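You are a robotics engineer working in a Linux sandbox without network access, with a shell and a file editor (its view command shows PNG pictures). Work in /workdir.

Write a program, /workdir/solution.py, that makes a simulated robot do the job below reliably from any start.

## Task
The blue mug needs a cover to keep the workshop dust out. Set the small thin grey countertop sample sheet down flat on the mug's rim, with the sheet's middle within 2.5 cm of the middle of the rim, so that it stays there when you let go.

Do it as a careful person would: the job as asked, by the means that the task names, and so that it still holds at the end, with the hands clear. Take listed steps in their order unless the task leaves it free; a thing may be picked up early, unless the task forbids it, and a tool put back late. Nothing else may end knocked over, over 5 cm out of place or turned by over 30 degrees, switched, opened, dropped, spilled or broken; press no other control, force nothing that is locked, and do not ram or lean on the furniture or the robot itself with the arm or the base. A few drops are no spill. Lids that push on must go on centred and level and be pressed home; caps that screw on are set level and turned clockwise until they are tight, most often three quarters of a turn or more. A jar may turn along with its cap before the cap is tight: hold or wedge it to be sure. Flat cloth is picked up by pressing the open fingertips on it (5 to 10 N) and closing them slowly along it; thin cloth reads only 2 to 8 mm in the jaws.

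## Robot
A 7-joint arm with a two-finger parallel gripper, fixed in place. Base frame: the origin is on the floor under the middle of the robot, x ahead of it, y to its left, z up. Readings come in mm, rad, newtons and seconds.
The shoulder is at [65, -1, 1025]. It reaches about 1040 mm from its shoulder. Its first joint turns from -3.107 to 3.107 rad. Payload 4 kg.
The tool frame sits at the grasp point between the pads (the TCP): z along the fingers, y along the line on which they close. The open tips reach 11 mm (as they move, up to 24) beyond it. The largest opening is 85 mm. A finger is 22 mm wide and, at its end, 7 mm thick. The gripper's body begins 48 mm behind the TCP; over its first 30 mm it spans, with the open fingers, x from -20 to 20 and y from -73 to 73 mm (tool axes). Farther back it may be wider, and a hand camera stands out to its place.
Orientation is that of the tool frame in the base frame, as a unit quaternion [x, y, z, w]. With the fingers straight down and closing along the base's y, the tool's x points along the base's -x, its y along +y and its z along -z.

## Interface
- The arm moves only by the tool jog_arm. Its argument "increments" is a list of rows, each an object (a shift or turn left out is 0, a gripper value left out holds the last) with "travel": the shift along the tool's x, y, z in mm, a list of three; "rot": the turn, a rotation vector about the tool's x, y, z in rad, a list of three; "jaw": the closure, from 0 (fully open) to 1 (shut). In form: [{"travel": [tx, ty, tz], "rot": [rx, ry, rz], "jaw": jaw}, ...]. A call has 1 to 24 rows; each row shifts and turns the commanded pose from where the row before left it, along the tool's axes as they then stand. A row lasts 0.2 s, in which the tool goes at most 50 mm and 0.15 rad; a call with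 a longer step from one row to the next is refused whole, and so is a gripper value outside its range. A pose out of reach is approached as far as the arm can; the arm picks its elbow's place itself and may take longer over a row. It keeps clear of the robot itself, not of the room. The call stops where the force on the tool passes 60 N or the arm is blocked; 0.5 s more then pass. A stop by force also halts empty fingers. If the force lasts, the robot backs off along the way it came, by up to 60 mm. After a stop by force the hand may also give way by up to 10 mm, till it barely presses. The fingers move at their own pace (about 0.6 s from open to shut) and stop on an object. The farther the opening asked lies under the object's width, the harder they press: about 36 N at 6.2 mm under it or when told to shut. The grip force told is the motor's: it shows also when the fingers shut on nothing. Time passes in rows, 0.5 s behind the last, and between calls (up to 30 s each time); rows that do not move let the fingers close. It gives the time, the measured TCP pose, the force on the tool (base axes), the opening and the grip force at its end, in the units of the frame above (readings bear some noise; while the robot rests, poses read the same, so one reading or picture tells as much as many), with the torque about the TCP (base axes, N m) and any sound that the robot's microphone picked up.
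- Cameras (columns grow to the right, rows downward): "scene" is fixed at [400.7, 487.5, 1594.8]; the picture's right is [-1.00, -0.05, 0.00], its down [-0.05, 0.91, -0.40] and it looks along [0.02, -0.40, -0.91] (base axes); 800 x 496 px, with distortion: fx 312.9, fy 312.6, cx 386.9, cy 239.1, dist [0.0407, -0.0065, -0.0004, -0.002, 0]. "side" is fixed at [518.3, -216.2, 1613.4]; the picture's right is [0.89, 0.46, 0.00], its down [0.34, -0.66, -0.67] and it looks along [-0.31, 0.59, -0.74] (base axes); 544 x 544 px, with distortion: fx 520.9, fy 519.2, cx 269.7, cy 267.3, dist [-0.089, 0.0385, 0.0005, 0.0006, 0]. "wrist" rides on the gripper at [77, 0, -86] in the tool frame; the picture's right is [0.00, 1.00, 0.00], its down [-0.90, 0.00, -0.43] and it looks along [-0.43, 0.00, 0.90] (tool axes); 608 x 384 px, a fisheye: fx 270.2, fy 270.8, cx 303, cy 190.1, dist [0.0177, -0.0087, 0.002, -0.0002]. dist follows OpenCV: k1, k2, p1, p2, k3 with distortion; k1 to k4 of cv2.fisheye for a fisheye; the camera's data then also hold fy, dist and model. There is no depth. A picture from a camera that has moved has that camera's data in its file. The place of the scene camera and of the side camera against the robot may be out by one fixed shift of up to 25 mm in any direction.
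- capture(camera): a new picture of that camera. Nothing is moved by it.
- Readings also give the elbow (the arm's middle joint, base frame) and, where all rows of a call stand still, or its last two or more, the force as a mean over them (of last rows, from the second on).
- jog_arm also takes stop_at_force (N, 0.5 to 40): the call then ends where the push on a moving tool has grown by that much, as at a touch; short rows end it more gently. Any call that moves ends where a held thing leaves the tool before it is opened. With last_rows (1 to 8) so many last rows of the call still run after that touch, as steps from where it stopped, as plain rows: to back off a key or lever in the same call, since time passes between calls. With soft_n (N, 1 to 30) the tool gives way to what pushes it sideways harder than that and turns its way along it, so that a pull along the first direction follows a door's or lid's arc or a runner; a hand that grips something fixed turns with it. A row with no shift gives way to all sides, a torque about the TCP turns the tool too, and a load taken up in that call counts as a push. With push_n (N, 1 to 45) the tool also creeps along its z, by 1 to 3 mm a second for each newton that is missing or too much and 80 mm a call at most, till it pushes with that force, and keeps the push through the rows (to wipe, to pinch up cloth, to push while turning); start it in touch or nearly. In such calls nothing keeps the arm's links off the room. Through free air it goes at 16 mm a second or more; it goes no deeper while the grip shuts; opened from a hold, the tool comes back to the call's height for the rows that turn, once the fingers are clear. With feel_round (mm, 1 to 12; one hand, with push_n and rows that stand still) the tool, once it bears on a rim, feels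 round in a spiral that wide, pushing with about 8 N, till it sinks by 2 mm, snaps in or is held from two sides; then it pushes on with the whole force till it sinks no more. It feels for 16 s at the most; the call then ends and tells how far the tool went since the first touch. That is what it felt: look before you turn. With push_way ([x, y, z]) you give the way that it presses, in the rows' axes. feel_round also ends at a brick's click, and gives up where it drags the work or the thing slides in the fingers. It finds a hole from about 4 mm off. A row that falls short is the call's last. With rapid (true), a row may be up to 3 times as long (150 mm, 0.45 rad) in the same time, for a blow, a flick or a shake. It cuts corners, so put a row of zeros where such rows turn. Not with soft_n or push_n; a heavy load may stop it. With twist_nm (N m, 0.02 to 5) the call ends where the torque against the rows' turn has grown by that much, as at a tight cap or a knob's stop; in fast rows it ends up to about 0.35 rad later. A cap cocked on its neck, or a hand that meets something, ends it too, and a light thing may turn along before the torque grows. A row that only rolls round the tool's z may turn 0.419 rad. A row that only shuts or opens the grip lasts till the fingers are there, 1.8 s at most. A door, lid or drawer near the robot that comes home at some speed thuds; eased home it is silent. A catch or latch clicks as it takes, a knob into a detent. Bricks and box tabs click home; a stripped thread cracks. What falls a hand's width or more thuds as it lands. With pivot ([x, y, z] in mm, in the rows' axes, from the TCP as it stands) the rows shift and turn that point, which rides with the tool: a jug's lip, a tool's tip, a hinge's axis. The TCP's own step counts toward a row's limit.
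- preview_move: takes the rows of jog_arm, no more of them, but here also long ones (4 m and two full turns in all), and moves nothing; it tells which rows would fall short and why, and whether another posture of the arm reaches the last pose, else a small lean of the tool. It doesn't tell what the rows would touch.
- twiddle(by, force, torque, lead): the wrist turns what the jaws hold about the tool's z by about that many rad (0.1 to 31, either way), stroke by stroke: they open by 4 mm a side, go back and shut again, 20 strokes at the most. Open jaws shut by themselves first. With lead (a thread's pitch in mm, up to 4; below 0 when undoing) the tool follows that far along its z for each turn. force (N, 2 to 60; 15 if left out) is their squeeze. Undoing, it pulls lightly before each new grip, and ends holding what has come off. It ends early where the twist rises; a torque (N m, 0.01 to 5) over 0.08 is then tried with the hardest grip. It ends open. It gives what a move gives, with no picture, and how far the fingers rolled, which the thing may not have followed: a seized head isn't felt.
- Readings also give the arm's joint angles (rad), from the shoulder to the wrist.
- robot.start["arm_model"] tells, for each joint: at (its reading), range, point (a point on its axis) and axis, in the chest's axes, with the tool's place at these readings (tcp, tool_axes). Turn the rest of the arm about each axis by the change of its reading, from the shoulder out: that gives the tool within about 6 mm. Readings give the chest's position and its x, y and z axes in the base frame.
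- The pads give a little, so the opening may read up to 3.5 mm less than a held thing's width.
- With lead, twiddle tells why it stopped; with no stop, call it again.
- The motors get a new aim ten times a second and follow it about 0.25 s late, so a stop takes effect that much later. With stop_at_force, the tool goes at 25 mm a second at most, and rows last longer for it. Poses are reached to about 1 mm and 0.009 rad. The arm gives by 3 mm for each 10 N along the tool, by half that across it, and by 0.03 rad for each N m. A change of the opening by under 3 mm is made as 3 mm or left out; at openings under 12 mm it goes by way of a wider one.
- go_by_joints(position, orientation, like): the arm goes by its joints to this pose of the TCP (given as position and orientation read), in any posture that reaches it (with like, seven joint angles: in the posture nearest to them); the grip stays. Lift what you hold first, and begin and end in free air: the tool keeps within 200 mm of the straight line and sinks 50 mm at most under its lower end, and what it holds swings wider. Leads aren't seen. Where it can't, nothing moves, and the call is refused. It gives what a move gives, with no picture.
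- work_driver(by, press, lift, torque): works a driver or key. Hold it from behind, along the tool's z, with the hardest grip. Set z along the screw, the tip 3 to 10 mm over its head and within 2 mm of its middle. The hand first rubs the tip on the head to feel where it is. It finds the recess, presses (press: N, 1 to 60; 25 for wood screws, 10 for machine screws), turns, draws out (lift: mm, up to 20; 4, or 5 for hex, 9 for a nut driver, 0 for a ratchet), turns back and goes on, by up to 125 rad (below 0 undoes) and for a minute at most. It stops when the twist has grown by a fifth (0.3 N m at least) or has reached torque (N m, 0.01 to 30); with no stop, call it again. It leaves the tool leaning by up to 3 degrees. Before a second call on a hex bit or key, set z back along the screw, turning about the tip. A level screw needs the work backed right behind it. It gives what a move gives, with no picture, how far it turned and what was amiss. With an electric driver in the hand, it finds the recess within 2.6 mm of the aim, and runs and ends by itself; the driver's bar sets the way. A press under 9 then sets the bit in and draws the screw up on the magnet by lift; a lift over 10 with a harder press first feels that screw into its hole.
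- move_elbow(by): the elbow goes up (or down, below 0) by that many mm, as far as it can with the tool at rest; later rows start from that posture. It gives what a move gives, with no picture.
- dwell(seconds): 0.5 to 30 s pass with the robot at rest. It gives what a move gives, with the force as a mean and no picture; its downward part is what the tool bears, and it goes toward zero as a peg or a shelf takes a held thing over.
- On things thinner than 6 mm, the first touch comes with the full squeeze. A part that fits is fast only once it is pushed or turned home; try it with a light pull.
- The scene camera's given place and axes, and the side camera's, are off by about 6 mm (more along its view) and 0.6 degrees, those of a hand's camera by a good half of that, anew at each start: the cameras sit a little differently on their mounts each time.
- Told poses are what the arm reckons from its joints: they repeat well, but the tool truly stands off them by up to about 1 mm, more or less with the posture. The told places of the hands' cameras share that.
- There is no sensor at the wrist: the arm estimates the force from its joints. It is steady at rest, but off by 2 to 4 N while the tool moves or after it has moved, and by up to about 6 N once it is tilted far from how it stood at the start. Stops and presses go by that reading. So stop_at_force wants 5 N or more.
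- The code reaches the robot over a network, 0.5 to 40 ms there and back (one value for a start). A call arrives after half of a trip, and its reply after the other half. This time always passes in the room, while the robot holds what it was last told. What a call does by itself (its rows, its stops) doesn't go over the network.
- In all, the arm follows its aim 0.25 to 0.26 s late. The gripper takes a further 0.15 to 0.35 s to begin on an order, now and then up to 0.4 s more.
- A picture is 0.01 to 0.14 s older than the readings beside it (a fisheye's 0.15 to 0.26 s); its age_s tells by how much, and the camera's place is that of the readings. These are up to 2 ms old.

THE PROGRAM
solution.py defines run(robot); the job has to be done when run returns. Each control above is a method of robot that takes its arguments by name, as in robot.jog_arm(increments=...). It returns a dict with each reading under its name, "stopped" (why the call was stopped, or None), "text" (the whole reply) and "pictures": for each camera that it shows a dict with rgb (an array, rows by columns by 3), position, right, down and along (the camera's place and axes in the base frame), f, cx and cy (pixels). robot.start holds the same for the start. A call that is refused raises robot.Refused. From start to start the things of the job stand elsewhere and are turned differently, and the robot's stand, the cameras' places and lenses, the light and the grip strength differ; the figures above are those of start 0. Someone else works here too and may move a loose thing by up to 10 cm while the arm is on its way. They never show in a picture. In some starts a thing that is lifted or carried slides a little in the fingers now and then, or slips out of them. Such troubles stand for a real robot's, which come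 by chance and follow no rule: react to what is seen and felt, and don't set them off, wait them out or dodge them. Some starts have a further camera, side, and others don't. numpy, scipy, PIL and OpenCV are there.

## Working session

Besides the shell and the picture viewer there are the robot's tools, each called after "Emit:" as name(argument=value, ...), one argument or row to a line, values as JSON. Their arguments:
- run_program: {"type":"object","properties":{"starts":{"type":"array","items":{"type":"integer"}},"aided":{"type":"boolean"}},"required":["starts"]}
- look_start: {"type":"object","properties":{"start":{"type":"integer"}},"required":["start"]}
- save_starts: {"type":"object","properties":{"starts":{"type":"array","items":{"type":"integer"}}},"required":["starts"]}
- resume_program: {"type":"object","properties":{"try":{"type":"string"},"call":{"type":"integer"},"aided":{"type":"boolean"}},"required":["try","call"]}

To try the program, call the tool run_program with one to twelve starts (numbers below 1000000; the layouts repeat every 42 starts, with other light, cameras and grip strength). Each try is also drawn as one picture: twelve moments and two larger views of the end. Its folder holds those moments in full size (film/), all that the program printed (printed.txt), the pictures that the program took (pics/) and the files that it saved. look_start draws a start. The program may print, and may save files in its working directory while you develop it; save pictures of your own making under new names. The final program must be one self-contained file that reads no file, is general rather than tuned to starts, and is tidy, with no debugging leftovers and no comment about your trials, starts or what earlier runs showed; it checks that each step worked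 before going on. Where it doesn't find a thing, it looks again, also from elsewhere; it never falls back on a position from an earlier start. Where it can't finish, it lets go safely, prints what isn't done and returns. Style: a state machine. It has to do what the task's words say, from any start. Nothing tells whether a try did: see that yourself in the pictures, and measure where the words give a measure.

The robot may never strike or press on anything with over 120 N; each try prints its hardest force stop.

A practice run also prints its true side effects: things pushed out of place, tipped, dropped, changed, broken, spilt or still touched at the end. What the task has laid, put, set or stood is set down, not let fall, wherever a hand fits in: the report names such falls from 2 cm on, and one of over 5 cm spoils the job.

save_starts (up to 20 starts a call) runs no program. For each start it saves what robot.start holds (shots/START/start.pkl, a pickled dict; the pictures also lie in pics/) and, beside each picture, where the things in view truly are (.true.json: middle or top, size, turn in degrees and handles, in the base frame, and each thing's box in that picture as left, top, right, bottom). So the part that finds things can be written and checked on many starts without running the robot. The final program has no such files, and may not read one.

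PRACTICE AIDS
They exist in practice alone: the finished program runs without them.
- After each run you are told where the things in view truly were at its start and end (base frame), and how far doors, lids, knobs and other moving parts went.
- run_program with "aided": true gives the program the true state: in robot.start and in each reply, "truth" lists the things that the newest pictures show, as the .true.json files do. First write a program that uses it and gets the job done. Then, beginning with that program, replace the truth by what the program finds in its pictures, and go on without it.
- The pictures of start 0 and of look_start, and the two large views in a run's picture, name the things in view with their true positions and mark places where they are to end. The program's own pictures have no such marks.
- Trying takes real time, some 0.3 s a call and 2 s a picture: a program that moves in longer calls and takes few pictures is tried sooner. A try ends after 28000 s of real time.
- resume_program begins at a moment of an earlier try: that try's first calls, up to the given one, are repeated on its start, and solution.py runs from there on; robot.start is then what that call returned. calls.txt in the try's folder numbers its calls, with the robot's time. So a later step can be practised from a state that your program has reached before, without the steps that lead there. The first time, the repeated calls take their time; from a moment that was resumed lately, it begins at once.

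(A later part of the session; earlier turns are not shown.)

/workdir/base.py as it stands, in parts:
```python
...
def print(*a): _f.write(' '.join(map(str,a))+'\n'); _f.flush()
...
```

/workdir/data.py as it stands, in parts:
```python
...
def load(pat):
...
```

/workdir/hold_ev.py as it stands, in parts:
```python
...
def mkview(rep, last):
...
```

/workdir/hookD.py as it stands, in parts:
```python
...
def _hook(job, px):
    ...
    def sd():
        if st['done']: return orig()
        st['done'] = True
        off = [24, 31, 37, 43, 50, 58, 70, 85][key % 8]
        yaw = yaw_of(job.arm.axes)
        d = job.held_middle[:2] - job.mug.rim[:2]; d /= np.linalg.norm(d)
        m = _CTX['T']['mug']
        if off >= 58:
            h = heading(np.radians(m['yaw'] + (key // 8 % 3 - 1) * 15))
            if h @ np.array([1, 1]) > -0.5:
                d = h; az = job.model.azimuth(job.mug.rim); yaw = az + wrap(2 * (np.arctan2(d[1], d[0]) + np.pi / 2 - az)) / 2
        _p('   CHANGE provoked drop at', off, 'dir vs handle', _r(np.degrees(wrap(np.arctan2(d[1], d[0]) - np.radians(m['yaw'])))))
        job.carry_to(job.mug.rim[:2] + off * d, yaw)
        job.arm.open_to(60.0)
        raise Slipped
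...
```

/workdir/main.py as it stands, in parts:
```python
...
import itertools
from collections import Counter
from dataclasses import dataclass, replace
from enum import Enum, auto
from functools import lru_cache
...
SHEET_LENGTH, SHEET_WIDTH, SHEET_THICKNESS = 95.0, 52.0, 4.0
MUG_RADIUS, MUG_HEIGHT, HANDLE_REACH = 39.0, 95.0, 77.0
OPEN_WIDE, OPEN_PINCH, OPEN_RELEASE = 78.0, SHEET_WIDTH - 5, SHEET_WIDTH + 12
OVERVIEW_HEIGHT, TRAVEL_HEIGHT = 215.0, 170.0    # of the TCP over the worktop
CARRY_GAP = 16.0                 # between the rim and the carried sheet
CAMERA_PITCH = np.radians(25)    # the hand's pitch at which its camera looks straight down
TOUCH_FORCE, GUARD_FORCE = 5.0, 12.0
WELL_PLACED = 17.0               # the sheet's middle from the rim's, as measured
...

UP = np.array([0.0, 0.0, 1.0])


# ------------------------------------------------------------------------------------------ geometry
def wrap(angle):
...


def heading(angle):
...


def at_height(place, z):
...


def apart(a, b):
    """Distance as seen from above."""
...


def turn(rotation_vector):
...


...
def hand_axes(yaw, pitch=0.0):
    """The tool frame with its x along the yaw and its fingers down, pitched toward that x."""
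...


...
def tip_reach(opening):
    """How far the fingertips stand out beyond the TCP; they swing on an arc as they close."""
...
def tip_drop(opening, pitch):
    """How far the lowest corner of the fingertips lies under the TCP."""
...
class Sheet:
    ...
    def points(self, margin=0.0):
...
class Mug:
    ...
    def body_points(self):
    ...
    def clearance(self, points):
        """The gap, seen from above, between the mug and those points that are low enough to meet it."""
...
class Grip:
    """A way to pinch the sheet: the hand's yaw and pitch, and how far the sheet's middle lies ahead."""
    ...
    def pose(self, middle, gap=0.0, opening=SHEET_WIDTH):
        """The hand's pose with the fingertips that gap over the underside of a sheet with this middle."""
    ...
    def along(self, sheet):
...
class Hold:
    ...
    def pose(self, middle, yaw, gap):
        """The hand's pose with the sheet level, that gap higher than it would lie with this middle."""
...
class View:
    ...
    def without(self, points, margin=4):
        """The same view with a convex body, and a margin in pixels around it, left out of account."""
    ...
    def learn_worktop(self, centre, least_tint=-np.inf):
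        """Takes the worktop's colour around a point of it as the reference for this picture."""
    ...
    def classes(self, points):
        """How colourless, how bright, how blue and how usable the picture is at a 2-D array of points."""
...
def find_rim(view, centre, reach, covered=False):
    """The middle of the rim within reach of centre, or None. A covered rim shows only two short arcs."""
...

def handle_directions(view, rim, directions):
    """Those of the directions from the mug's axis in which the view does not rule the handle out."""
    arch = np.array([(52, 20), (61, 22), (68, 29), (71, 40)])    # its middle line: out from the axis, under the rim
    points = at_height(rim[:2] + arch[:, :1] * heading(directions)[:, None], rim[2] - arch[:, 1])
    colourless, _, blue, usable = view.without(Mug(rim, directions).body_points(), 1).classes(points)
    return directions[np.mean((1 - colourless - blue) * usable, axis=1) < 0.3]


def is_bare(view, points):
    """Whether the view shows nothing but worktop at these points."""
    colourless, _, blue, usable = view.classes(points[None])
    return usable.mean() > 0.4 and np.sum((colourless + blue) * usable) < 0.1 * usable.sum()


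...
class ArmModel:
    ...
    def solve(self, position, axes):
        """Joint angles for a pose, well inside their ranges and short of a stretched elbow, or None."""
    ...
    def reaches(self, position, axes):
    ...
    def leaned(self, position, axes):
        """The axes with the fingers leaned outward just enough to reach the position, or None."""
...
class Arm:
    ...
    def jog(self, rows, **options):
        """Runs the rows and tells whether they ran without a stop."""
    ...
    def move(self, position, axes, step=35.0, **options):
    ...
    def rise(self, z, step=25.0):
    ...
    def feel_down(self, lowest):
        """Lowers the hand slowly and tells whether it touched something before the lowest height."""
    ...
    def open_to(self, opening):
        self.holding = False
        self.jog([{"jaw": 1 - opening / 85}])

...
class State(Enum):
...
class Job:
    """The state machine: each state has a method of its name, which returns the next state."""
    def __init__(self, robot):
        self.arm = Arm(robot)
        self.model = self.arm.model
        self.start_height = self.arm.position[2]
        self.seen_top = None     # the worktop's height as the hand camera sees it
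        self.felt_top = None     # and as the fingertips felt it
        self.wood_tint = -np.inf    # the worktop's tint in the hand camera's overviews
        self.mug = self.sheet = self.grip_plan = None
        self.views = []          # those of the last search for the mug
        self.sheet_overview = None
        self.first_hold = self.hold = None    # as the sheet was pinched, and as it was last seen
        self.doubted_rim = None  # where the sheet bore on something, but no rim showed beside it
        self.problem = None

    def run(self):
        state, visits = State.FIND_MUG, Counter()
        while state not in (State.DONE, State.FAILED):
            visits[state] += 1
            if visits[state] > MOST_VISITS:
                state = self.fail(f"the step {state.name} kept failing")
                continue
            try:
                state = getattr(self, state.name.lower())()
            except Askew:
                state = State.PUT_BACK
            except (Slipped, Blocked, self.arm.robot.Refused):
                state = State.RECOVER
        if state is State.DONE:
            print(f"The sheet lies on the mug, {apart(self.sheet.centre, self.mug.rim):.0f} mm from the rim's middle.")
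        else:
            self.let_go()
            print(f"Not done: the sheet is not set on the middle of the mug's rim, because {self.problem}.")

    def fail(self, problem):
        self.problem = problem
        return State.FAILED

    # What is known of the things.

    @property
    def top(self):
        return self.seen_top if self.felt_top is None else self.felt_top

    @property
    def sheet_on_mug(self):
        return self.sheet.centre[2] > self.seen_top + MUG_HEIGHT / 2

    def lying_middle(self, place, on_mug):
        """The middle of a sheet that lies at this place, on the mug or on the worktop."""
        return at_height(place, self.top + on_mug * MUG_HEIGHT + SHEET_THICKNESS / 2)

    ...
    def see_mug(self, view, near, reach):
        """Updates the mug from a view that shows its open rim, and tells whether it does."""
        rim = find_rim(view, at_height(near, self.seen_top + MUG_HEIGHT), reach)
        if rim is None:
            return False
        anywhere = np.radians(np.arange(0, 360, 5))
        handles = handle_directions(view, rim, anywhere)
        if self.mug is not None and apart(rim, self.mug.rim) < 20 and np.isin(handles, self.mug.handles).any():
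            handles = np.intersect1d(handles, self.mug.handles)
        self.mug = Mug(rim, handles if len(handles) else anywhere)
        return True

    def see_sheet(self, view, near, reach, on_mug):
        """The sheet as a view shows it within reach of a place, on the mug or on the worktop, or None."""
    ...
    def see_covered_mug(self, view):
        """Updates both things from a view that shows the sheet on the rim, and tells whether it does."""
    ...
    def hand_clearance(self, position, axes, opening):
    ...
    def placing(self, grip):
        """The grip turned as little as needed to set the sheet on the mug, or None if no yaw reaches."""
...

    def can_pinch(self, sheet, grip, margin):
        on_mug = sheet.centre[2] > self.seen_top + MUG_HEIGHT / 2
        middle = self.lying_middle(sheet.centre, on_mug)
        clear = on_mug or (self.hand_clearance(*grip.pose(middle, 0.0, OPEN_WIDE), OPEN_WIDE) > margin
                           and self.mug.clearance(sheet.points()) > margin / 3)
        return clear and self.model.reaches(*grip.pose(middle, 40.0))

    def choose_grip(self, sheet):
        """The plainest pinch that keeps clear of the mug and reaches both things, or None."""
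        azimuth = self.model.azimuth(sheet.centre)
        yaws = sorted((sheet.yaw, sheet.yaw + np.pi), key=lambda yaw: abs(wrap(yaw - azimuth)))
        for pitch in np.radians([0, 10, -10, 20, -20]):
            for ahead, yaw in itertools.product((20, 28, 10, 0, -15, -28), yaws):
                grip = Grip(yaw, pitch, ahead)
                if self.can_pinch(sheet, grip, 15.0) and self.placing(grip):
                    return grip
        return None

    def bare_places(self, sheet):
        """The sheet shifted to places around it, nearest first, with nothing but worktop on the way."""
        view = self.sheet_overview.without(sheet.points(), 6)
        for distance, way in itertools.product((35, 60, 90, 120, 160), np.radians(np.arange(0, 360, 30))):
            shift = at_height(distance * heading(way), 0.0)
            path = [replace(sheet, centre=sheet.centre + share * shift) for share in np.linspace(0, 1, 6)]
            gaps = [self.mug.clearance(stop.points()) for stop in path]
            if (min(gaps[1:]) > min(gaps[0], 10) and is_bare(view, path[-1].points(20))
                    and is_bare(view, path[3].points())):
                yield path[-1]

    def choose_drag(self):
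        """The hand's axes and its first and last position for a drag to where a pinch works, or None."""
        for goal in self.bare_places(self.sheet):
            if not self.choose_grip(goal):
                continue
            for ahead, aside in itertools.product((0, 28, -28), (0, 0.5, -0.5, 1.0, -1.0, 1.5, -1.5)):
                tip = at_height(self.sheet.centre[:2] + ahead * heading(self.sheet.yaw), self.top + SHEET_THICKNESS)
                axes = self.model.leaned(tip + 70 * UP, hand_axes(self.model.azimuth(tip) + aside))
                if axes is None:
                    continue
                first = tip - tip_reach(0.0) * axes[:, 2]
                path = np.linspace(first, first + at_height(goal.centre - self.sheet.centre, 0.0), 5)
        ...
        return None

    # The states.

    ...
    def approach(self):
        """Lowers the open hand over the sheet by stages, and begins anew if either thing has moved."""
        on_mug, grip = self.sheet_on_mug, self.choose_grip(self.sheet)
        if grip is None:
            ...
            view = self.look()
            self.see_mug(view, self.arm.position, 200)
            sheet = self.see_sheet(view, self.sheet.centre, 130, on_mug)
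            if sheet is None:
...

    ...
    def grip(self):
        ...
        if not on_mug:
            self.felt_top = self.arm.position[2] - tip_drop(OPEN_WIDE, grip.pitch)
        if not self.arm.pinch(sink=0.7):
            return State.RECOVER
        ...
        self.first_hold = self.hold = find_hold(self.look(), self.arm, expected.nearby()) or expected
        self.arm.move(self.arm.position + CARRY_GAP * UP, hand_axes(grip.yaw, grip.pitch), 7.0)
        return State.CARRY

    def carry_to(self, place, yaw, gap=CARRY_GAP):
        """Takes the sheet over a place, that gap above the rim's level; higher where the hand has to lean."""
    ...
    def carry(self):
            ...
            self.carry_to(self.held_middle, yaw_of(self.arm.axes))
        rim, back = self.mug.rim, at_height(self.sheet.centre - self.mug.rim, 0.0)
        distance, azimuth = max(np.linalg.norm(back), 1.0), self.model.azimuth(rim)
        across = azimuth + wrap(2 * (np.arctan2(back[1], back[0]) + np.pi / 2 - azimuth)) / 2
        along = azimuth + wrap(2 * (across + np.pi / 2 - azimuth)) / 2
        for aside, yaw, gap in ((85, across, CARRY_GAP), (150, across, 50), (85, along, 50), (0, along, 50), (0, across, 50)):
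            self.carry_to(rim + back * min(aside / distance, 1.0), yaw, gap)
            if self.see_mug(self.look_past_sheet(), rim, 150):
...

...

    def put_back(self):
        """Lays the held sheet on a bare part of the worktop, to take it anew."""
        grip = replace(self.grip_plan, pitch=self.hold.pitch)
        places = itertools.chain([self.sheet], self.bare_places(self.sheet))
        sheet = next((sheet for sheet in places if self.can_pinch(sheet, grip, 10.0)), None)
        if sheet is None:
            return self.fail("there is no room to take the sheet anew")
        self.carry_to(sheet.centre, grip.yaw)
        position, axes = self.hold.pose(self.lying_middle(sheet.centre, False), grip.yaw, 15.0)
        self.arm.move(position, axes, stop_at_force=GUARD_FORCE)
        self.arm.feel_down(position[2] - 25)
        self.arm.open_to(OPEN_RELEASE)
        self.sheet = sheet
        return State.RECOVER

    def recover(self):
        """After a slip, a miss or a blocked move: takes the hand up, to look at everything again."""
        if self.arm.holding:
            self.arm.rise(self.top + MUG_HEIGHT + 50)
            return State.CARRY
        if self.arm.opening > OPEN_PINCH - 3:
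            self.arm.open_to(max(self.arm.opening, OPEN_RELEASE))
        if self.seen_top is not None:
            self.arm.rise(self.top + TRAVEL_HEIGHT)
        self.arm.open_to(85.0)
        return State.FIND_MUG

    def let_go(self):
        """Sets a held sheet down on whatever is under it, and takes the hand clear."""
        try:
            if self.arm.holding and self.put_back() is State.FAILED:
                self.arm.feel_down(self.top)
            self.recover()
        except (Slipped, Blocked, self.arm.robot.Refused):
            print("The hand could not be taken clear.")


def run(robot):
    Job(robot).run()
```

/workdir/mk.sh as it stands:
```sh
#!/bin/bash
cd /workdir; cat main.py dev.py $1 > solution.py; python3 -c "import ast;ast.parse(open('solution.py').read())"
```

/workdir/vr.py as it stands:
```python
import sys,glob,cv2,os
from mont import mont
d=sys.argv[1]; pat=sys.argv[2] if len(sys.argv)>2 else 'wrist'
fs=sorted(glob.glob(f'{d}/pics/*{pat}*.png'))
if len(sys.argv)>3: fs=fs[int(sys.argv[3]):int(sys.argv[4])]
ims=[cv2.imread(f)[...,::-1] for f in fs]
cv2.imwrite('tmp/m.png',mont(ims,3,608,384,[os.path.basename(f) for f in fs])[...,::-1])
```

View /workdir/tmp/m.png

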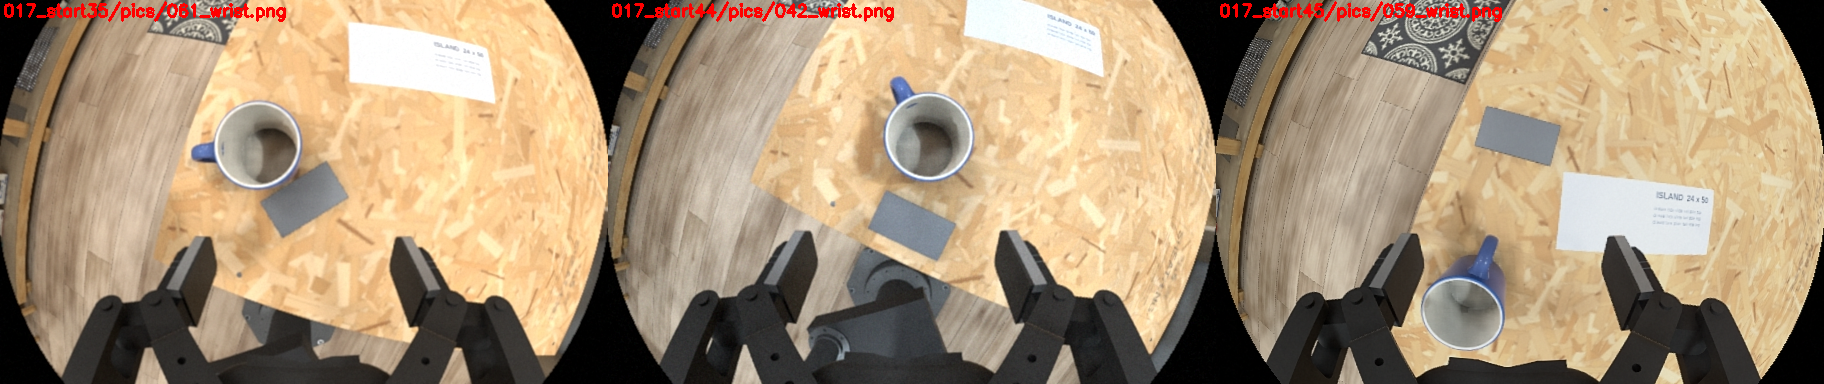

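```bash
cd /workdir && awk '/STATE check/{f=1} f' runs/017_start41/log.txt | cut -c1-190 | head -62; python3 vr.py runs/017_start41 wrist 10 19
```

```text
STATE check
   #45 jog_arm 1  t 61.5 p [462.7, 279.4, 1104.6] F [0.1, 1.5, -2.0] w 85.3 gf 0.0 j [0.55, 0.12, -0.06, 1.63, 0.01, 0.96, -0.0] 
   #47 capture wrist
     sheet [486.8, 269.0, 999.7] 35.3 score 0.65 reach 60 
     rim [474.8, 289.1, 997.7] score 0.77 (False,)
   est top 900.7 889.6 mug [474.8, 289.1, 997.7] n 7 err [-1.6, -4.4] herr [-24.0, 6.0] sheet [486.8, 269.0, 999.7] 35 grip 315 0 20
STATE approach
   #48 jog_arm 1  t 63.9 p [462.7, 279.4, 1104.7] F [0.2, 1.6, -2.0] w 77.9 gf 0.0 j [0.55, 0.12, -0.06, 1.63, 0.01, 0.96, -0.0] 
   #49 jog_arm 4  t 65.4 p [470.8, 257.3, 1059.7] F [-0.8, 0.8, -1.3] w 77.9 gf 0.0 j [0.53, 0.42, -0.04, 1.27, 0.01, 1.45, 0.05] 
   #51 capture wrist
     rim [479.0, 292.1, 995.7] score 0.41 (True,)
     sheet [490.7, 270.1, 997.7] 35.3 score 0.45 reach 130 
   #52 jog_arm 1  t 67.5 p [474.4, 258.8, 1059.8] F [-0.7, 0.1, -2.0] w 77.9 gf 0.1 j [0.53, 0.44, -0.04, 1.25, 0.02, 1.46, 0.05] 
   #53 jog_arm 1 {'stop_at_force': 12.0} t 69.2 p [474.8, 258.1, 1029.6] F [-1.1, 0.5, 0.1] w 77.9 gf 0.1 j [0.53, 0.44, -0.04, 1.34, 0.02, 1.35, 0.05] 
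   #55 capture wrist
     rim [479.1, 292.7, 995.7] score 0.35 (True,)
     sheet [490.8, 270.1, 999.7] 36.0 score 0.46 reach 130 
   #56 jog_arm 1  t 71.2 p [474.7, 258.1, 1030.1] F [-0.5, 0.3, -0.8] w 77.9 gf 0.1 j [0.52, 0.44, -0.04, 1.33, 0.02, 1.36, 0.06] 
   est top 900.7 889.6 mug [474.8, 289.1, 997.7] n 7 err [-1.6, -4.4] herr [-24.0, 6.0] sheet [490.8, 270.1, 999.7] 36 grip 36 0 20
STATE grip
   #57 jog_arm 22 {'stop_at_force': 5.0} t 76.3 p [474.3, 258.6, 999.5] F [0.4, 1.0, -0.6] w 77.9 gf 0.1 j [0.54, 0.46, -0.03, 1.4, 0.01, 1.27, 0.06] 
   #59 capture wrist
     sheet [490.8, 270.1, 997.7] 35.3 score 0.39 reach 130 
   #60 jog_arm 8  t 80.9 p [474.6, 259.0, 1005.5] F [-0.1, 1.4, -1.8] w 52.5 gf 22.1 j [0.54, 0.46, -0.02, 1.39, 0.02, 1.3, 0.06] 
   #62 capture wrist
   INHAND [19.8, 0.6, 19.3] tilt 0 [984.0, 989.0]
     hold ([20.7, 1.5, 6.0], 0.0) score> 0.5
   #63 jog_arm 3  t 83.1 p [474.5, 258.5, 1021.6] F [0.8, 0.0, -1.2] w 52.5 gf 22.2 j [0.54, 0.45, -0.03, 1.35, 0.01, 1.34, 0.06] 
   est top 900.7 889.6 mug [474.8, 289.1, 997.7] n 7 err [-1.6, -4.4] herr [-24.0, 6.0] sheet [490.8, 270.1, 997.7] 35 grip 36 0 20
STATE carry
   #64 jog_arm 1  t 83.8 p [474.0, 257.3, 1021.6] F [0.6, -0.3, -1.0] w 52.5 gf 22.1 j [0.52, 0.45, -0.04, 1.36, 0.02, 1.34, 0.14] 
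   #66 capture wrist
   INHAND [20.2, -0.4, 18.8] tilt 1 [1001.0, 1005.0]
     hold ([20.3, 1.5, 6.0], 0.0) score> 0.5
     rim [483.5, 296.9, 995.7] score 0.02 (True,)
   #67 jog_arm 2  t 85.9 p [474.4, 258.6, 1055.7] F [-0.2, -0.6, 0.3] w 52.5 gf 21.6 j [0.52, 0.44, -0.04, 1.27, 0.02, 1.44, 0.14] 
   #69 capture wrist
   INHAND [19.8, 0.7, 18.6] tilt 1 [1034.0, 1039.0]
     hold ([21.0, 1.5, 6.0], 0.0) score> 0.5
     rim [149.3, -36.4, 995.7] score 0.00 (True,)
   #70 jog_arm 14  t 90.4 p [478.6, 287.1, 1055.5] F [-0.6, 0.9, -2.0] w 52.5 gf 21.5 j [0.76, 0.48, 0.27, 1.2, -0.12, 1.48, -1.37] 
   #72 capture wrist
   INHAND [20.6, -0.0, 18.7] tilt 0 [1034.0, 1039.0]
     hold ([20.3, 1.5, 7.2], 0.0) score> 0.5
     rim [149.3, -36.4, 995.7] score 0.00 (True,)
   #73 jog_arm 2  t 92.5 p [462.6, 305.8, 1054.8] F [0.1, 0.2, -1.1] w 52.5 gf 22.1 j [0.8, 0.48, 0.26, 1.21, -0.12, 1.47, -1.42] 
   #75 capture wrist
   INHAND [20.6, -0.1, 18.9] tilt 0 [1034.0, 1038.0]
     hold ([20.3, 1.5, 7.4], 0.6) score> 0.5
     rim [435.8, 154.1, 995.7] score 0.20 (True,)
   #76 jog_arm 14  t 97.0 p [458.9, 277.4, 1056.8] F [0.8, 0.7, -0.3] w 52.1 gf 21.7 j [0.58, 0.42, -0.04, 1.29, 0.02, 1.42, 0.08] 
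   #78 capture wrist
   INHAND [19.7, 0.0, 19.1] tilt 1 [1035.0, 1041.0]
     hold ([20.3, 1.5, 6.8], 0.6) score> 0.5
     rim [506.0, 273.2, 995.7] score 0.05 (True,)
   est top 900.7 889.6 mug [474.8, 289.1, 997.7] n 7 err [-1.6, -4.4] herr [-24.0, 6.0] sheet [490.8, 270.1, 997.7] 35 grip 36 0 20
STATE put_back
   #79 jog_arm 2  t 99.3 p [473.0, 259.5, 1021.4] F [0.0, 0.4, -0.3] w 52.1 gf 22.1 j [0.54, 0.44, -0.02, 1.37, 0.0, 1.32, 0.07] 
   #80 jog_arm 3 {'stop_at_force': 12.0} t 101.0 p [472.9, 259.7, 1005.0] F [-0.1, 0.4, -0.7] w 52.1 gf 19.2 j [0.54, 0.44, -0.02, 1.42, 0.0, 1.26, 0.06] STOP stopped in row 1: the force on 
   EXC Blocked ['put_back:911', 'move:490']
   est top 900.7 889.6 mug [474.8, 289.1, 997.7] n 7 err [-1.6, -4.4] herr [-24.0, 6.0] sheet [490.8, 270.1, 997.7] 35 grip 36 0 20
STATE recover
```

View /workdir/tmp/m.png

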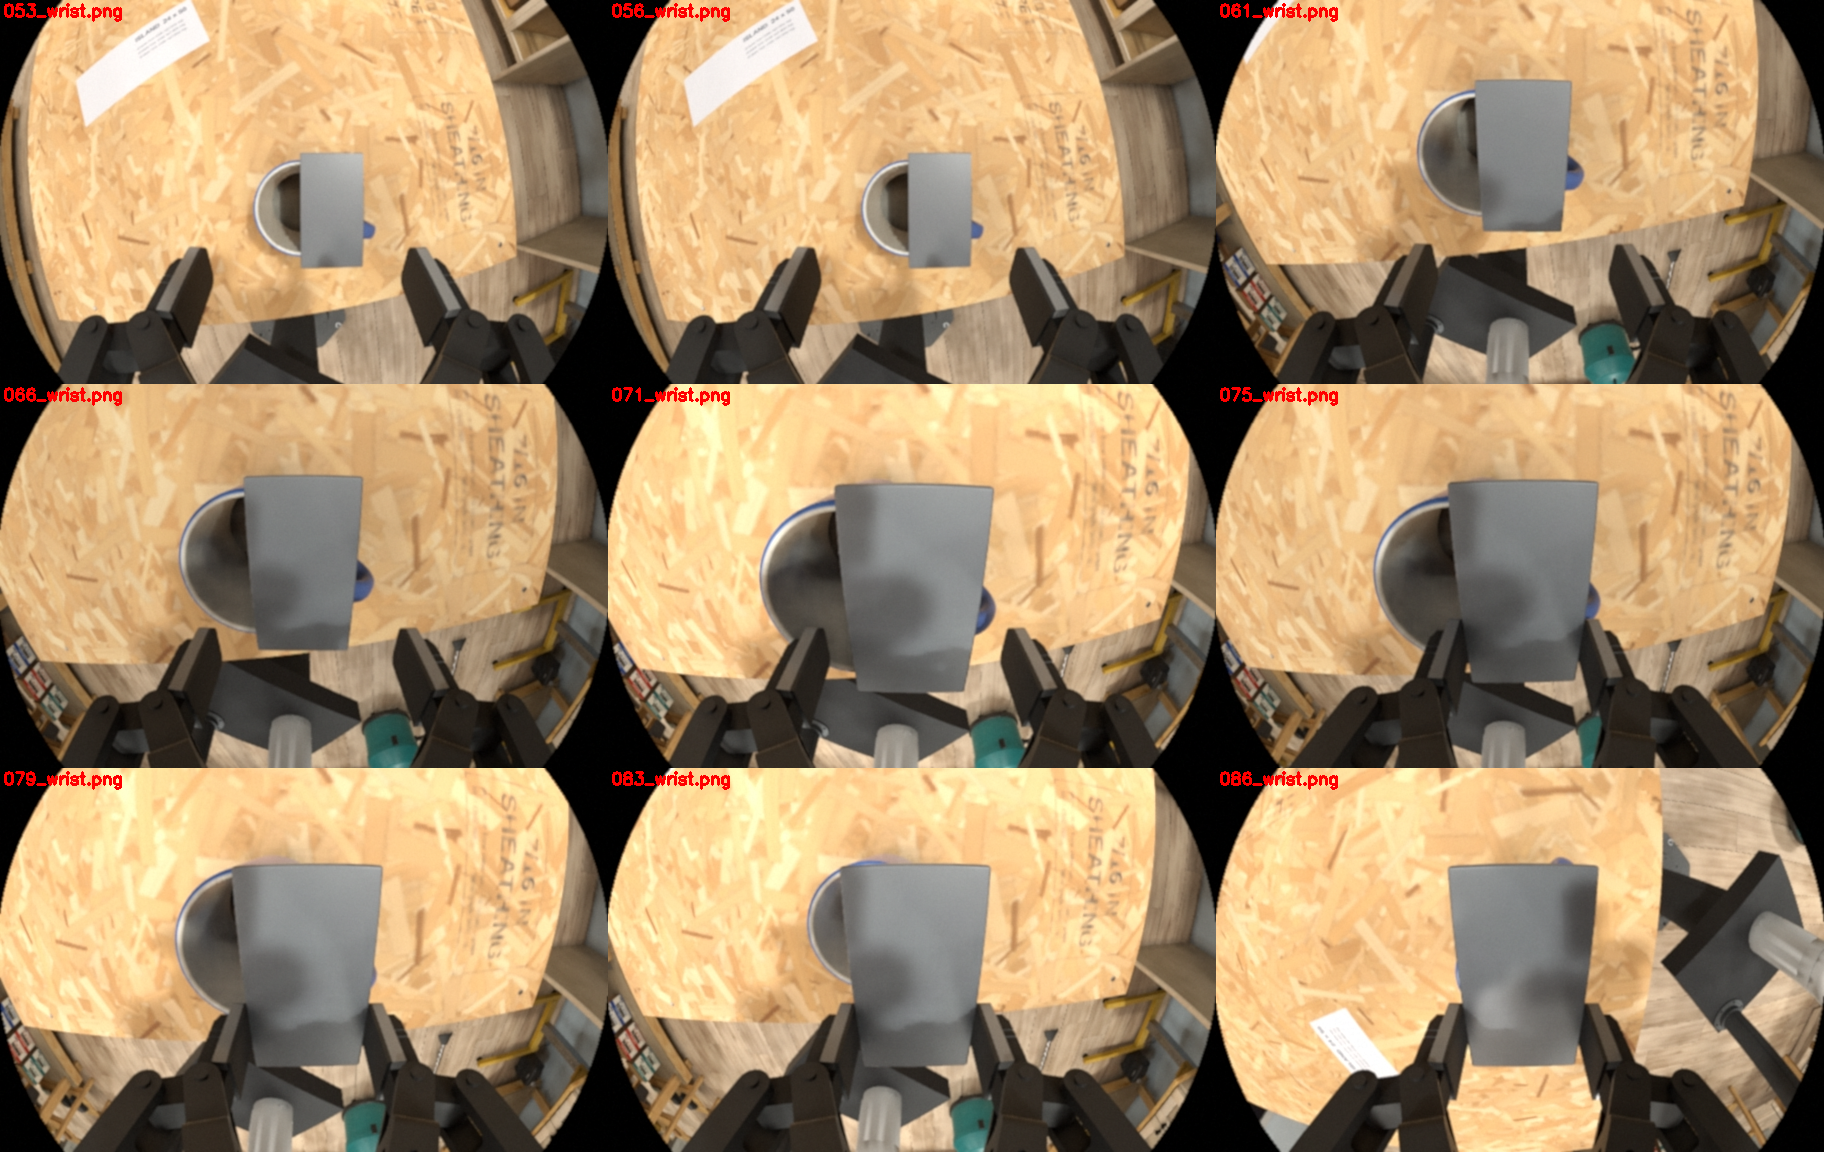

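```bash
cd /workdir && python3 - <<'E'
s=open('main.py').read()
def rep(a,b,n=1):
    global s
    assert s.count(a)==n,(a,s.count(a))
    s=s.replace(a,b)
rep("from collections import Counter\n","from collections import Counter\nfrom contextlib import suppress\n")
rep("TOUCH_FORCE, GUARD_FORCE = 5.0, 12.0","TOUCH_FORCE, GUARD_FORCE = 5.0, 9.0")
rep('''self.jog([{"jaw": 1 - opening / 85}])''','''self.jog([{"jaw": max(1 - opening / 85, 0.0)}])''')
rep('''        self.sheet_overview = None
''','''        self.sheet_overview = None
        self.pickup = None       # the sheet as it last lay on the worktop when it was taken
''')
rep('''            self.felt_top = self.arm.position[2] - tip_drop(OPEN_WIDE, grip.pitch)
''','''            self.pickup, self.felt_top = sheet, self.arm.position[2] - tip_drop(OPEN_WIDE, grip.pitch)
''')
rep('''hand_axes(grip.yaw, grip.pitch), 7.0)
        return State.CARRY
''','''hand_axes(grip.yaw, grip.pitch), 7.0)
        return State.SET_DOWN if on_mug else State.CARRY
''')
rep("at_height(self.sheet.centre - self.mug.rim, 0.0)\n        distance","at_height(self.pickup.centre - self.mug.rim, 0.0)\n        distance")
rep('''        for aside, yaw, gap in ((85, across, CARRY_GAP), (150, across, 50), (85, along, 50), (0, along, 50), (0, across, 50)):
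''','''        for aside, yaw, gap in ((105, across, CARRY_GAP), (160, across, 50), (105, along, 50), (0, along, 50),
                                (0, across, 50)):
''')
a=s.index("    def can_pinch(self"); b=s.index("    # The states.")
s=s[:a]+'''    def can_pinch(self, sheet, grip, margin):
        on_mug = self.is_on_mug(sheet)
        middle = self.lying_middle(sheet.centre, on_mug)
        clear = on_mug or (self.mug.clearance(sheet.points()) > margin / 3
                           and self.hand_clearance(*grip.pose(middle, 0.0, OPEN_WIDE), OPEN_WIDE) > margin)
        return clear and self.model.reaches(*grip.pose(middle, 40.0))

    def choose_grip(self, sheet, pitches=(0, 10, -10, 20, -20), aheads=(20, 28, 10, 0, -15, -28), margin=15.0):
        """The plainest pinch that keeps clear of the mug and reaches both things, or None."""
        azimuth = self.model.azimuth(sheet.centre)
        yaws = sorted((sheet.yaw, sheet.yaw + np.pi), key=lambda yaw: abs(wrap(yaw - azimuth)))
        grips = (Grip(yaw, np.radians(pitch), ahead) for pitch, ahead, yaw in itertools.product(pitches, aheads, yaws))
        return next((grip for grip in grips if self.can_pinch(sheet, grip, margin) and self.placing(grip)), None)

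    def bare_places(self, sheet):
        """The sheet shifted to places around it, nearest first, with nothing but worktop on the way."""
        view = self.sheet_overview.without(sheet.points(), 6)
        for distance, way in itertools.product(range(30, 271, 30), np.radians(np.arange(0, 360, 15))):
            shifts = np.linspace(0, distance, distance // 15 + 1)[:, None] * at_height(heading(way), 0.0)
            path = [replace(sheet, centre=sheet.centre + shift) for shift in shifts]
            gaps = [self.mug.clearance(stop.points()) for stop in path]
            if (min(gaps[1:]) > min(gaps[0] - 1, 8) and is_bare(view, path[-1].points(18))
                    and all(is_bare(view, stop.points(4)) for stop in path[4:])):
                yield path[-1]

    def presses(self):
        """The hand's poses with the shut fingertips on the sheet and clear of the mug, upright ones first."""
        sheet = self.sheet
        sideways = np.cross(UP, at_height(sheet.centre - self.mug.rim, 0.0)) / apart(sheet.centre, self.mug.rim)
        for lean, ahead, aside in itertools.product((0.0, 0.35), (0, 28, -28), (0, 0.5, -0.5, 1.0, -1.0, 1.5, -1.5)):
            tip = at_height(sheet.centre[:2] + ahead * heading(sheet.yaw), self.top + SHEET_THICKNESS)
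            axes = self.model.leaned(tip + 70 * UP, turn(lean * sideways) @ hand_axes(self.model.azimuth(tip) + aside))
            if axes is not None and self.hand_clearance(tip - tip_reach(0.0) * axes[:, 2], axes, 0.0) > 12:
                yield tip - tip_reach(0.0) * axes[:, 2], axes

    def choose_drag(self):
        """The hand's axes and its first and last position for a drag to where a plain pinch works, or None."""
        presses = list(self.presses())
        goals = (goal for goal in self.bare_places(self.sheet) if self.choose_grip(goal, (0,), (20, 28), 22.0))
        for goal in goals:
            for first, axes in presses:
                path = np.linspace(first, first + at_height(goal.centre - self.sheet.centre, 0.0), 7)
                if min(self.hand_clearance(p, axes, 0.0) for p in path) > 12 and self.model.reaches(path[-1], axes):
                    return axes, path[0], path[-1]
        return None

'''+s[b:]
rep('''    @property
    def sheet_on_mug(self):
        return self.sheet.centre[2] > self.seen_top + MUG_HEIGHT / 2
''','''    def is_on_mug(self, sheet):
        return sheet.centre[2] > self.seen_top + MUG_HEIGHT / 2
''')
rep("self.sheet_on_mug","self.is_on_mug(self.sheet)",2)
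rep('''            self.see_mug(view, self.arm.position, 200)
''','''            if on_mug:
                self.see_covered_mug(view)
            else:
                self.see_mug(view, self.arm.position, 200)
''')
a=s.index("    def put_back(self"); b=s.index("def run(robot):")
s=s[:a]+'''    def put_back(self):
        """Lays the held sheet on a bare part of the worktop, to take it anew."""
        grip = replace(self.grip_plan, pitch=self.hold.pitch).along(self.pickup)
        places = itertools.chain([self.pickup], self.bare_places(self.pickup))
        self.sheet = next((sheet for sheet in places if self.can_pinch(sheet, grip, 7.0)), None)
        if self.sheet is None:
            return self.fail("there is no room to take the sheet anew")
        self.carry_to(self.sheet.centre, grip.yaw)
        position, axes = self.hold.pose(self.lying_middle(self.sheet.centre, False), grip.yaw, 15.0)
        self.arm.move(position, axes, stop_at_force=GUARD_FORCE)
        self.arm.feel_down(position[2] - 25)
        self.arm.open_to(OPEN_RELEASE)
        return State.RECOVER

    def recover(self):
        """After a slip, a miss or a blocked move: takes the hand up, to look at everything again."""
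        if self.arm.holding:
            self.arm.rise(self.top + MUG_HEIGHT + 50)
            return State.CARRY
        self.arm.open_to(max(self.arm.opening, OPEN_RELEASE))
        if self.seen_top is not None:
            self.arm.rise(self.top + TRAVEL_HEIGHT)
        self.arm.open_to(85.0)
        return State.FIND_MUG

    def let_go(self):
        """Sets a held sheet down, on the worktop or else on whatever is under it, and takes the hand clear."""
        with suppress(*self.troubles):
            if self.arm.holding:
                self.put_back()
        with suppress(*self.troubles):
            if self.arm.holding:
                self.arm.feel_down(self.top)
                self.arm.open_to(OPEN_RELEASE)
        with suppress(*self.troubles):
            self.recover()


'''+s[b:]
rep('''        self.model = self.arm.model
''','''        self.model = self.arm.model
        self.troubles = (Slipped, Blocked, robot.Refused)
''')
rep("            except (Slipped, Blocked, self.arm.robot.Refused):\n                state","            except self.troubles:\n                state")
rep("        self.problem = problem\n","        self.problem = self.problem or problem\n")
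open('main.py','w').write(s)
E
cat > drag_ev.py <<'E'
import pickle,sys,time
from main import *
import main
from hold_ev import mkview
import hold_ev; hold_ev.View=View
class R: Refused=ValueError
def job_from(d,start):
    r=R(); r.start=pickle.load(open(f'shots/{start%42}/start.pkl','rb')); j=Job(r)
    L=[e for e in pickle.load(open(d+'/log.pkl','rb')) if e[0]=='wrist' and e[3]=='drag']
    _,rep,last,_=L[0]; v,pos,ax=mkview(rep,last); j.seen_top=890.; v.learn_worktop(at_height(v.origin,890))
    T={t['name'][:3]:t for t in rep['truth']}
    m=T.get('mug',dict(centre=[282,635,936],yaw=46)); rim=at_height(np.array(m['centre'][:2])-19*heading(np.radians(m['yaw'])),985.)
    j.mug=Mug(rim,np.radians([m['yaw']-5,m['yaw']+5])); j.see_mug(v,rim,130)
    j.sheet=j.see_sheet(v,np.array(T['cou']['centre'],float),130,False); j.sheet_overview=v
    return j
if __name__=='__main__':
  import glob
  for d in sorted(glob.glob('runs/01[3-7]*')):
    if 'STATE drag' not in open(d+'/log.txt').read(): continue
    j=job_from(d,int(d.split('start')[1])); t=time.time(); p=j.choose_drag()
    print(d, 'sheet',j.sheet.centre.round(), 'mug',j.mug.rim.round(), len(list(j.presses())), p and ('z',p[0][:,2].round(2),'shift',(p[2]-p[1]).round()), '%.1fs'%(time.time()-t))
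E
python3 drag_ev.py
```

```text
runs/013_start12 sheet [434. 430. 896.] mug [342. 387. 985.] 31 ('z', array([ 0.,  0., -1.]), 'shift', array([30.,  0.,  0.])) 0.1s
runs/013_start14 sheet [458. 401. 890.] mug [460. 287. 985.] 31 ('z', array([ 0.,  0., -1.]), 'shift', array([29.,  8.,  0.])) 0.1s
runs/013_start6 sheet [619. 375. 898.] mug [515. 302. 985.] 18 ('z', array([ 0.,  0., -1.]), 'shift', array([-45.,  78.,   0.])) 0.8s
runs/014_start12 sheet [434. 430. 896.] mug [342. 387. 985.] 31 ('z', array([ 0.,  0., -1.]), 'shift', array([30.,  0.,  0.])) 0.1s
runs/014_start14 sheet [458. 401. 892.] mug [460. 287. 985.] 31 ('z', array([ 0.,  0., -1.]), 'shift', array([29.,  8.,  0.])) 0.1s
runs/014_start6 sheet [619. 375. 896.] mug [515. 302. 985.] 18 ('z', array([ 0.,  0., -1.]), 'shift', array([-45.,  78.,   0.])) 0.9s
runs/015_start22 sheet [613.  58. 898.] mug [517. 109. 985.] 29 ('z', array([ 0.,  0., -1.]), 'shift', array([45., 78.,  0.])) 0.1s
runs/016_start12 sheet [434. 430. 896.] mug [342. 387. 985.] 31 ('z', array([ 0.,  0., -1.]), 'shift', array([30.,  0.,  0.])) 0.1s
runs/017_start33 sheet [593. 116. 892.] mug [683. 128. 985.] 21 ('z', array([ 0.,  0., -1.]), 'shift', array([-30.,   0.,   0.])) 0.1s
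runs/017_start34 sheet [435. 412. 884.] mug [403. 472. 985.] 0 None 0.9s
runs/017_start35 sheet [294. 479. 888.] mug [280. 543. 985.] 0 None 0.8s
runs/017_start38 sheet [261. 478. 890.] mug [218. 564. 985.] 3 ('z', array([ 0.,  0., -1.]), 'shift', array([ 52., -30.,   0.])) 0.1s
runs/017_start40 sheet [486. 414. 896.] mug [360. 470. 985.] 33 ('z', array([ 0.,  0., -1.]), 'shift', array([60.,  0.,  0.])) 0.1s
runs/017_start44 sheet [189. 377. 894.] mug [233. 457. 985.] 3 ('z', array([ 0.17,  0.3 , -0.94]), 'shift', array([ 85., -85.,   0.])) 0.3s
runs/017_start45 sheet [384. 772. 892.] mug [269. 621. 985.] 0 None 3.7s
```

```bash
cd /workdir && cat > t1.py <<'E'
from drag_ev import *
j=job_from('runs/017_start45',45); m=j.model
print(m.base, m.limits.round(2).tolist())
for r in (600,650,700,750,800,850,900):
    p=at_height(m.base[:2]+r*heading(1.18),890+74.)
    side=at_height(heading(1.18-np.pi/2),0.)
    print(r,[ (l, None if (q:=m.solve(p,turn(np.radians(l)*side)@hand_axes(1.18))) is None else q[[1,3,5]].round(2).tolist()) for l in (0,20,40,55)])
print(apart(j.sheet.centre,m.base))
E
python3 t1.py
```

```text
[6.010e+01 2.400e-02 8.966e+02] [[-3.05, 3.05], [-2.2, 2.2], [-3.05, 3.05], [0.03, 2.53], [-3.05, 3.05], [-2.04, 2.04], [-3.05, 3.05]]
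600 [(0, [0.76, 0.99, 1.39]), (20, [0.52, 1.49, 0.78]), (40, [0.41, 1.89, 0.14]), (55, [0.44, 2.14, -0.39])]
650 [(0, [0.92, 0.66, 1.55]), (20, [0.63, 1.29, 0.87]), (40, [0.5, 1.73, 0.21]), (55, [0.51, 1.98, -0.31])]
700 [(0, None), (20, [0.76, 1.06, 0.98]), (40, [0.6, 1.55, 0.3]), (55, [0.59, 1.81, -0.22])]
750 [(0, None), (20, [0.91, 0.76, 1.13]), (40, [0.7, 1.35, 0.39]), (55, [0.68, 1.63, -0.13])]
800 [(0, None), (20, None), (40, [0.82, 1.12, 0.51]), (55, [0.77, 1.43, -0.02])]
850 [(0, None), (20, None), (40, [0.96, 0.83, 0.66]), (55, [0.87, 1.21, 0.1])]
900 [(0, None), (20, None), (40, [1.17, 0.37, 0.91]), (55, [1.0, 0.94, 0.24])]
837.2117620285303
```

```bash
cd /workdir && cat > t2.py <<'E'
import pickle,glob
from main import *
import hold_ev; hold_ev.View=View
from hold_ev import mkview
A=np.radians(np.arange(0,360,5)); R=[]
for d in sorted(glob.glob('runs/01[3-7]_*')):
    L=[e for e in pickle.load(open(d+'/log.pkl','rb')) if e[0]=='wrist' and e[3] in('find_mug','find_sheet','approach','drag')]
    import re
    tops=re.findall(r'est top ([\d.]+)',open(d+'/log.txt').read()); top=float(tops[-1]); wt=-9
    for k,(_,rep,last,st) in enumerate(L[2:]):
        T=[t for t in rep['truth'] if t['name'].startswith('mug')]
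        v,pos,ax=mkview(rep,last); v.learn_worktop(at_height(v.origin,top),wt-.04)
        if st!='approach': wt=max(wt,v.wood_tint)
        if not T: continue
        m=T[0]; rim=find_rim(v,at_height(np.array(m['centre'][:2])-19*heading(np.radians(m['yaw'])),top+95),40)
        if rim is None: continue
        arch=np.array([(52,20),(61,22),(68,29),(71,40)])
        pts=at_height(rim[:2]+arch[:,:1]*heading(A)[:,None],rim[2]-arch[:,1])
        c,_,b,u=v.without(Mug(rim,A).body_points(),1).classes(pts)
        sc=np.mean(b*u,axis=1); err=np.degrees(np.abs(wrap(A-np.radians(m['yaw']))))
        R.append((sc[err<=7].max(), sc[err>15].max()))
R=np.array(R); print(len(R), 'true>0.7',(R[:,0]>.7).mean(),'true>0.55',(R[:,0]>.55).mean(),'false top',np.sort(R[:,1])[-12:].round(2))
E
python3 t2.py
```

```text
174 true>0.7 0.7298850574712644 true>0.55 0.7873563218390804 false top [0.32 0.34 0.42 0.5  0.5  0.5  0.5  0.53 0.57 0.68 0.91 0.96]
```

```bash
cd /workdir && sed -i 's/R.append((sc\[err<=7\].max(), sc\[err>15\].max()))/R.append((sc[err<=7].max(), sc[err>15].max())); (sc>.7).any() and err[sc>.7].min()>6 and print(d,k,st,err[sc>.7].round(),sc[err<=7].round(2))/' t2.py && python3 t2.py
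```

```text
runs/013_start28 1 find_sheet [12.  7.] [0.   0.22 0.75]
runs/013_start3 1 find_sheet [ 9. 14.] [0.1  0.11 0.1 ]
runs/017_start34 1 find_sheet [8.] [0.63 0.   0.  ]
runs/017_start41 0 find_mug [6.] [0.25 0.5  0.95]
runs/017_start45 1 find_sheet [ 9. 14.] [0.05 0.3  0.55]
174 true>0.7 0.7298850574712644 true>0.55 0.7873563218390804 false top [0.32 0.34 0.42 0.5  0.5  0.5  0.5  0.53 0.57 0.68 0.91 0.96]
```

```bash
cd /workdir && python3 - <<'E'
s=open('main.py').read()
def rep(a,b,n=1):
    global s
    assert s.count(a)==n,(a,s.count(a))
    s=s.replace(a,b)
a=s.index("def handle_directions("); b=s.index("def is_bare(")
s=s[:a]+'''def handle_directions(view, rim):
    """The directions from the mug's axis in which the view shows the handle, or else does not rule it out."""
    arch = np.array([(52, 20), (61, 22), (68, 29), (71, 40)])    # its middle line: out from the axis, under the rim
    points = at_height(rim[:2] + arch[:, :1] * heading(ALL_ROUND)[:, None], rim[2] - arch[:, 1])
    colourless, _, blue, usable = view.without(Mug(rim, ALL_ROUND).body_points(), 1).classes(points)
    possible = ALL_ROUND[np.mean((1 - colourless - blue) * usable, axis=1) < 0.3]
    shown = ALL_ROUND[np.mean(blue * usable, axis=1) > 0.7]
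    return possible[np.abs(wrap(possible[:, None] - shown)).min(axis=1) < 0.27] if len(shown) else possible


'''+s[b:]
rep('''        anywhere = np.radians(np.arange(0, 360, 5))
        handles = handle_directions(view, rim, anywhere)
''','''        handles = handle_directions(view, rim)
''')
rep("handles if len(handles) else anywhere)","handles if len(handles) else ALL_ROUND)")
rep("UP = np.array([0.0, 0.0, 1.0])\n","UP = np.array([0.0, 0.0, 1.0])\nALL_ROUND = np.radians(np.arange(0, 360, 5))\n")
open('main.py','w').write(s)
E
python3 drag_ev.py | tail -7 | cut -c1-150; sed -i 's/off = \[24, 31, 37, 43, 50, 58, 70, 85\]\[key % 8\]/off = [24, 28, 31, 22, 26, 58, 70, 75][key % 8]/; s/if off >= 58:/if off >= 90:/' hookD.py; ./mk.sh hookD.py
```

```text
runs/017_start33 sheet [593. 116. 892.] mug [683. 128. 985.] 21 ('z', array([ 0.,  0., -1.]), 'shift', array([-30.,   0.,   0.])) 0.1s
runs/017_start34 sheet [435. 412. 884.] mug [403. 472. 985.] 11 ('z', array([ 0.,  0., -1.]), 'shift', array([ 42., -42.,   0.])) 0.1s
runs/017_start35 sheet [294. 479. 888.] mug [280. 543. 985.] 8 ('z', array([-0.07,  0.33, -0.94]), 'shift', array([ 30., -52.,   0.])) 0.1s
runs/017_start38 sheet [261. 478. 890.] mug [218. 564. 985.] 14 ('z', array([ 0.,  0., -1.]), 'shift', array([60.,  0.,  0.])) 0.1s
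runs/017_start40 sheet [486. 414. 896.] mug [360. 470. 985.] 33 ('z', array([ 0.,  0., -1.]), 'shift', array([60.,  0.,  0.])) 0.1s
runs/017_start44 sheet [189. 377. 894.] mug [233. 457. 985.] 22 ('z', array([ 0.,  0., -1.]), 'shift', array([ 64., -64.,   0.])) 0.1s
runs/017_start45 sheet [384. 772. 892.] mug [269. 621. 985.] 0 None 2.8s
```

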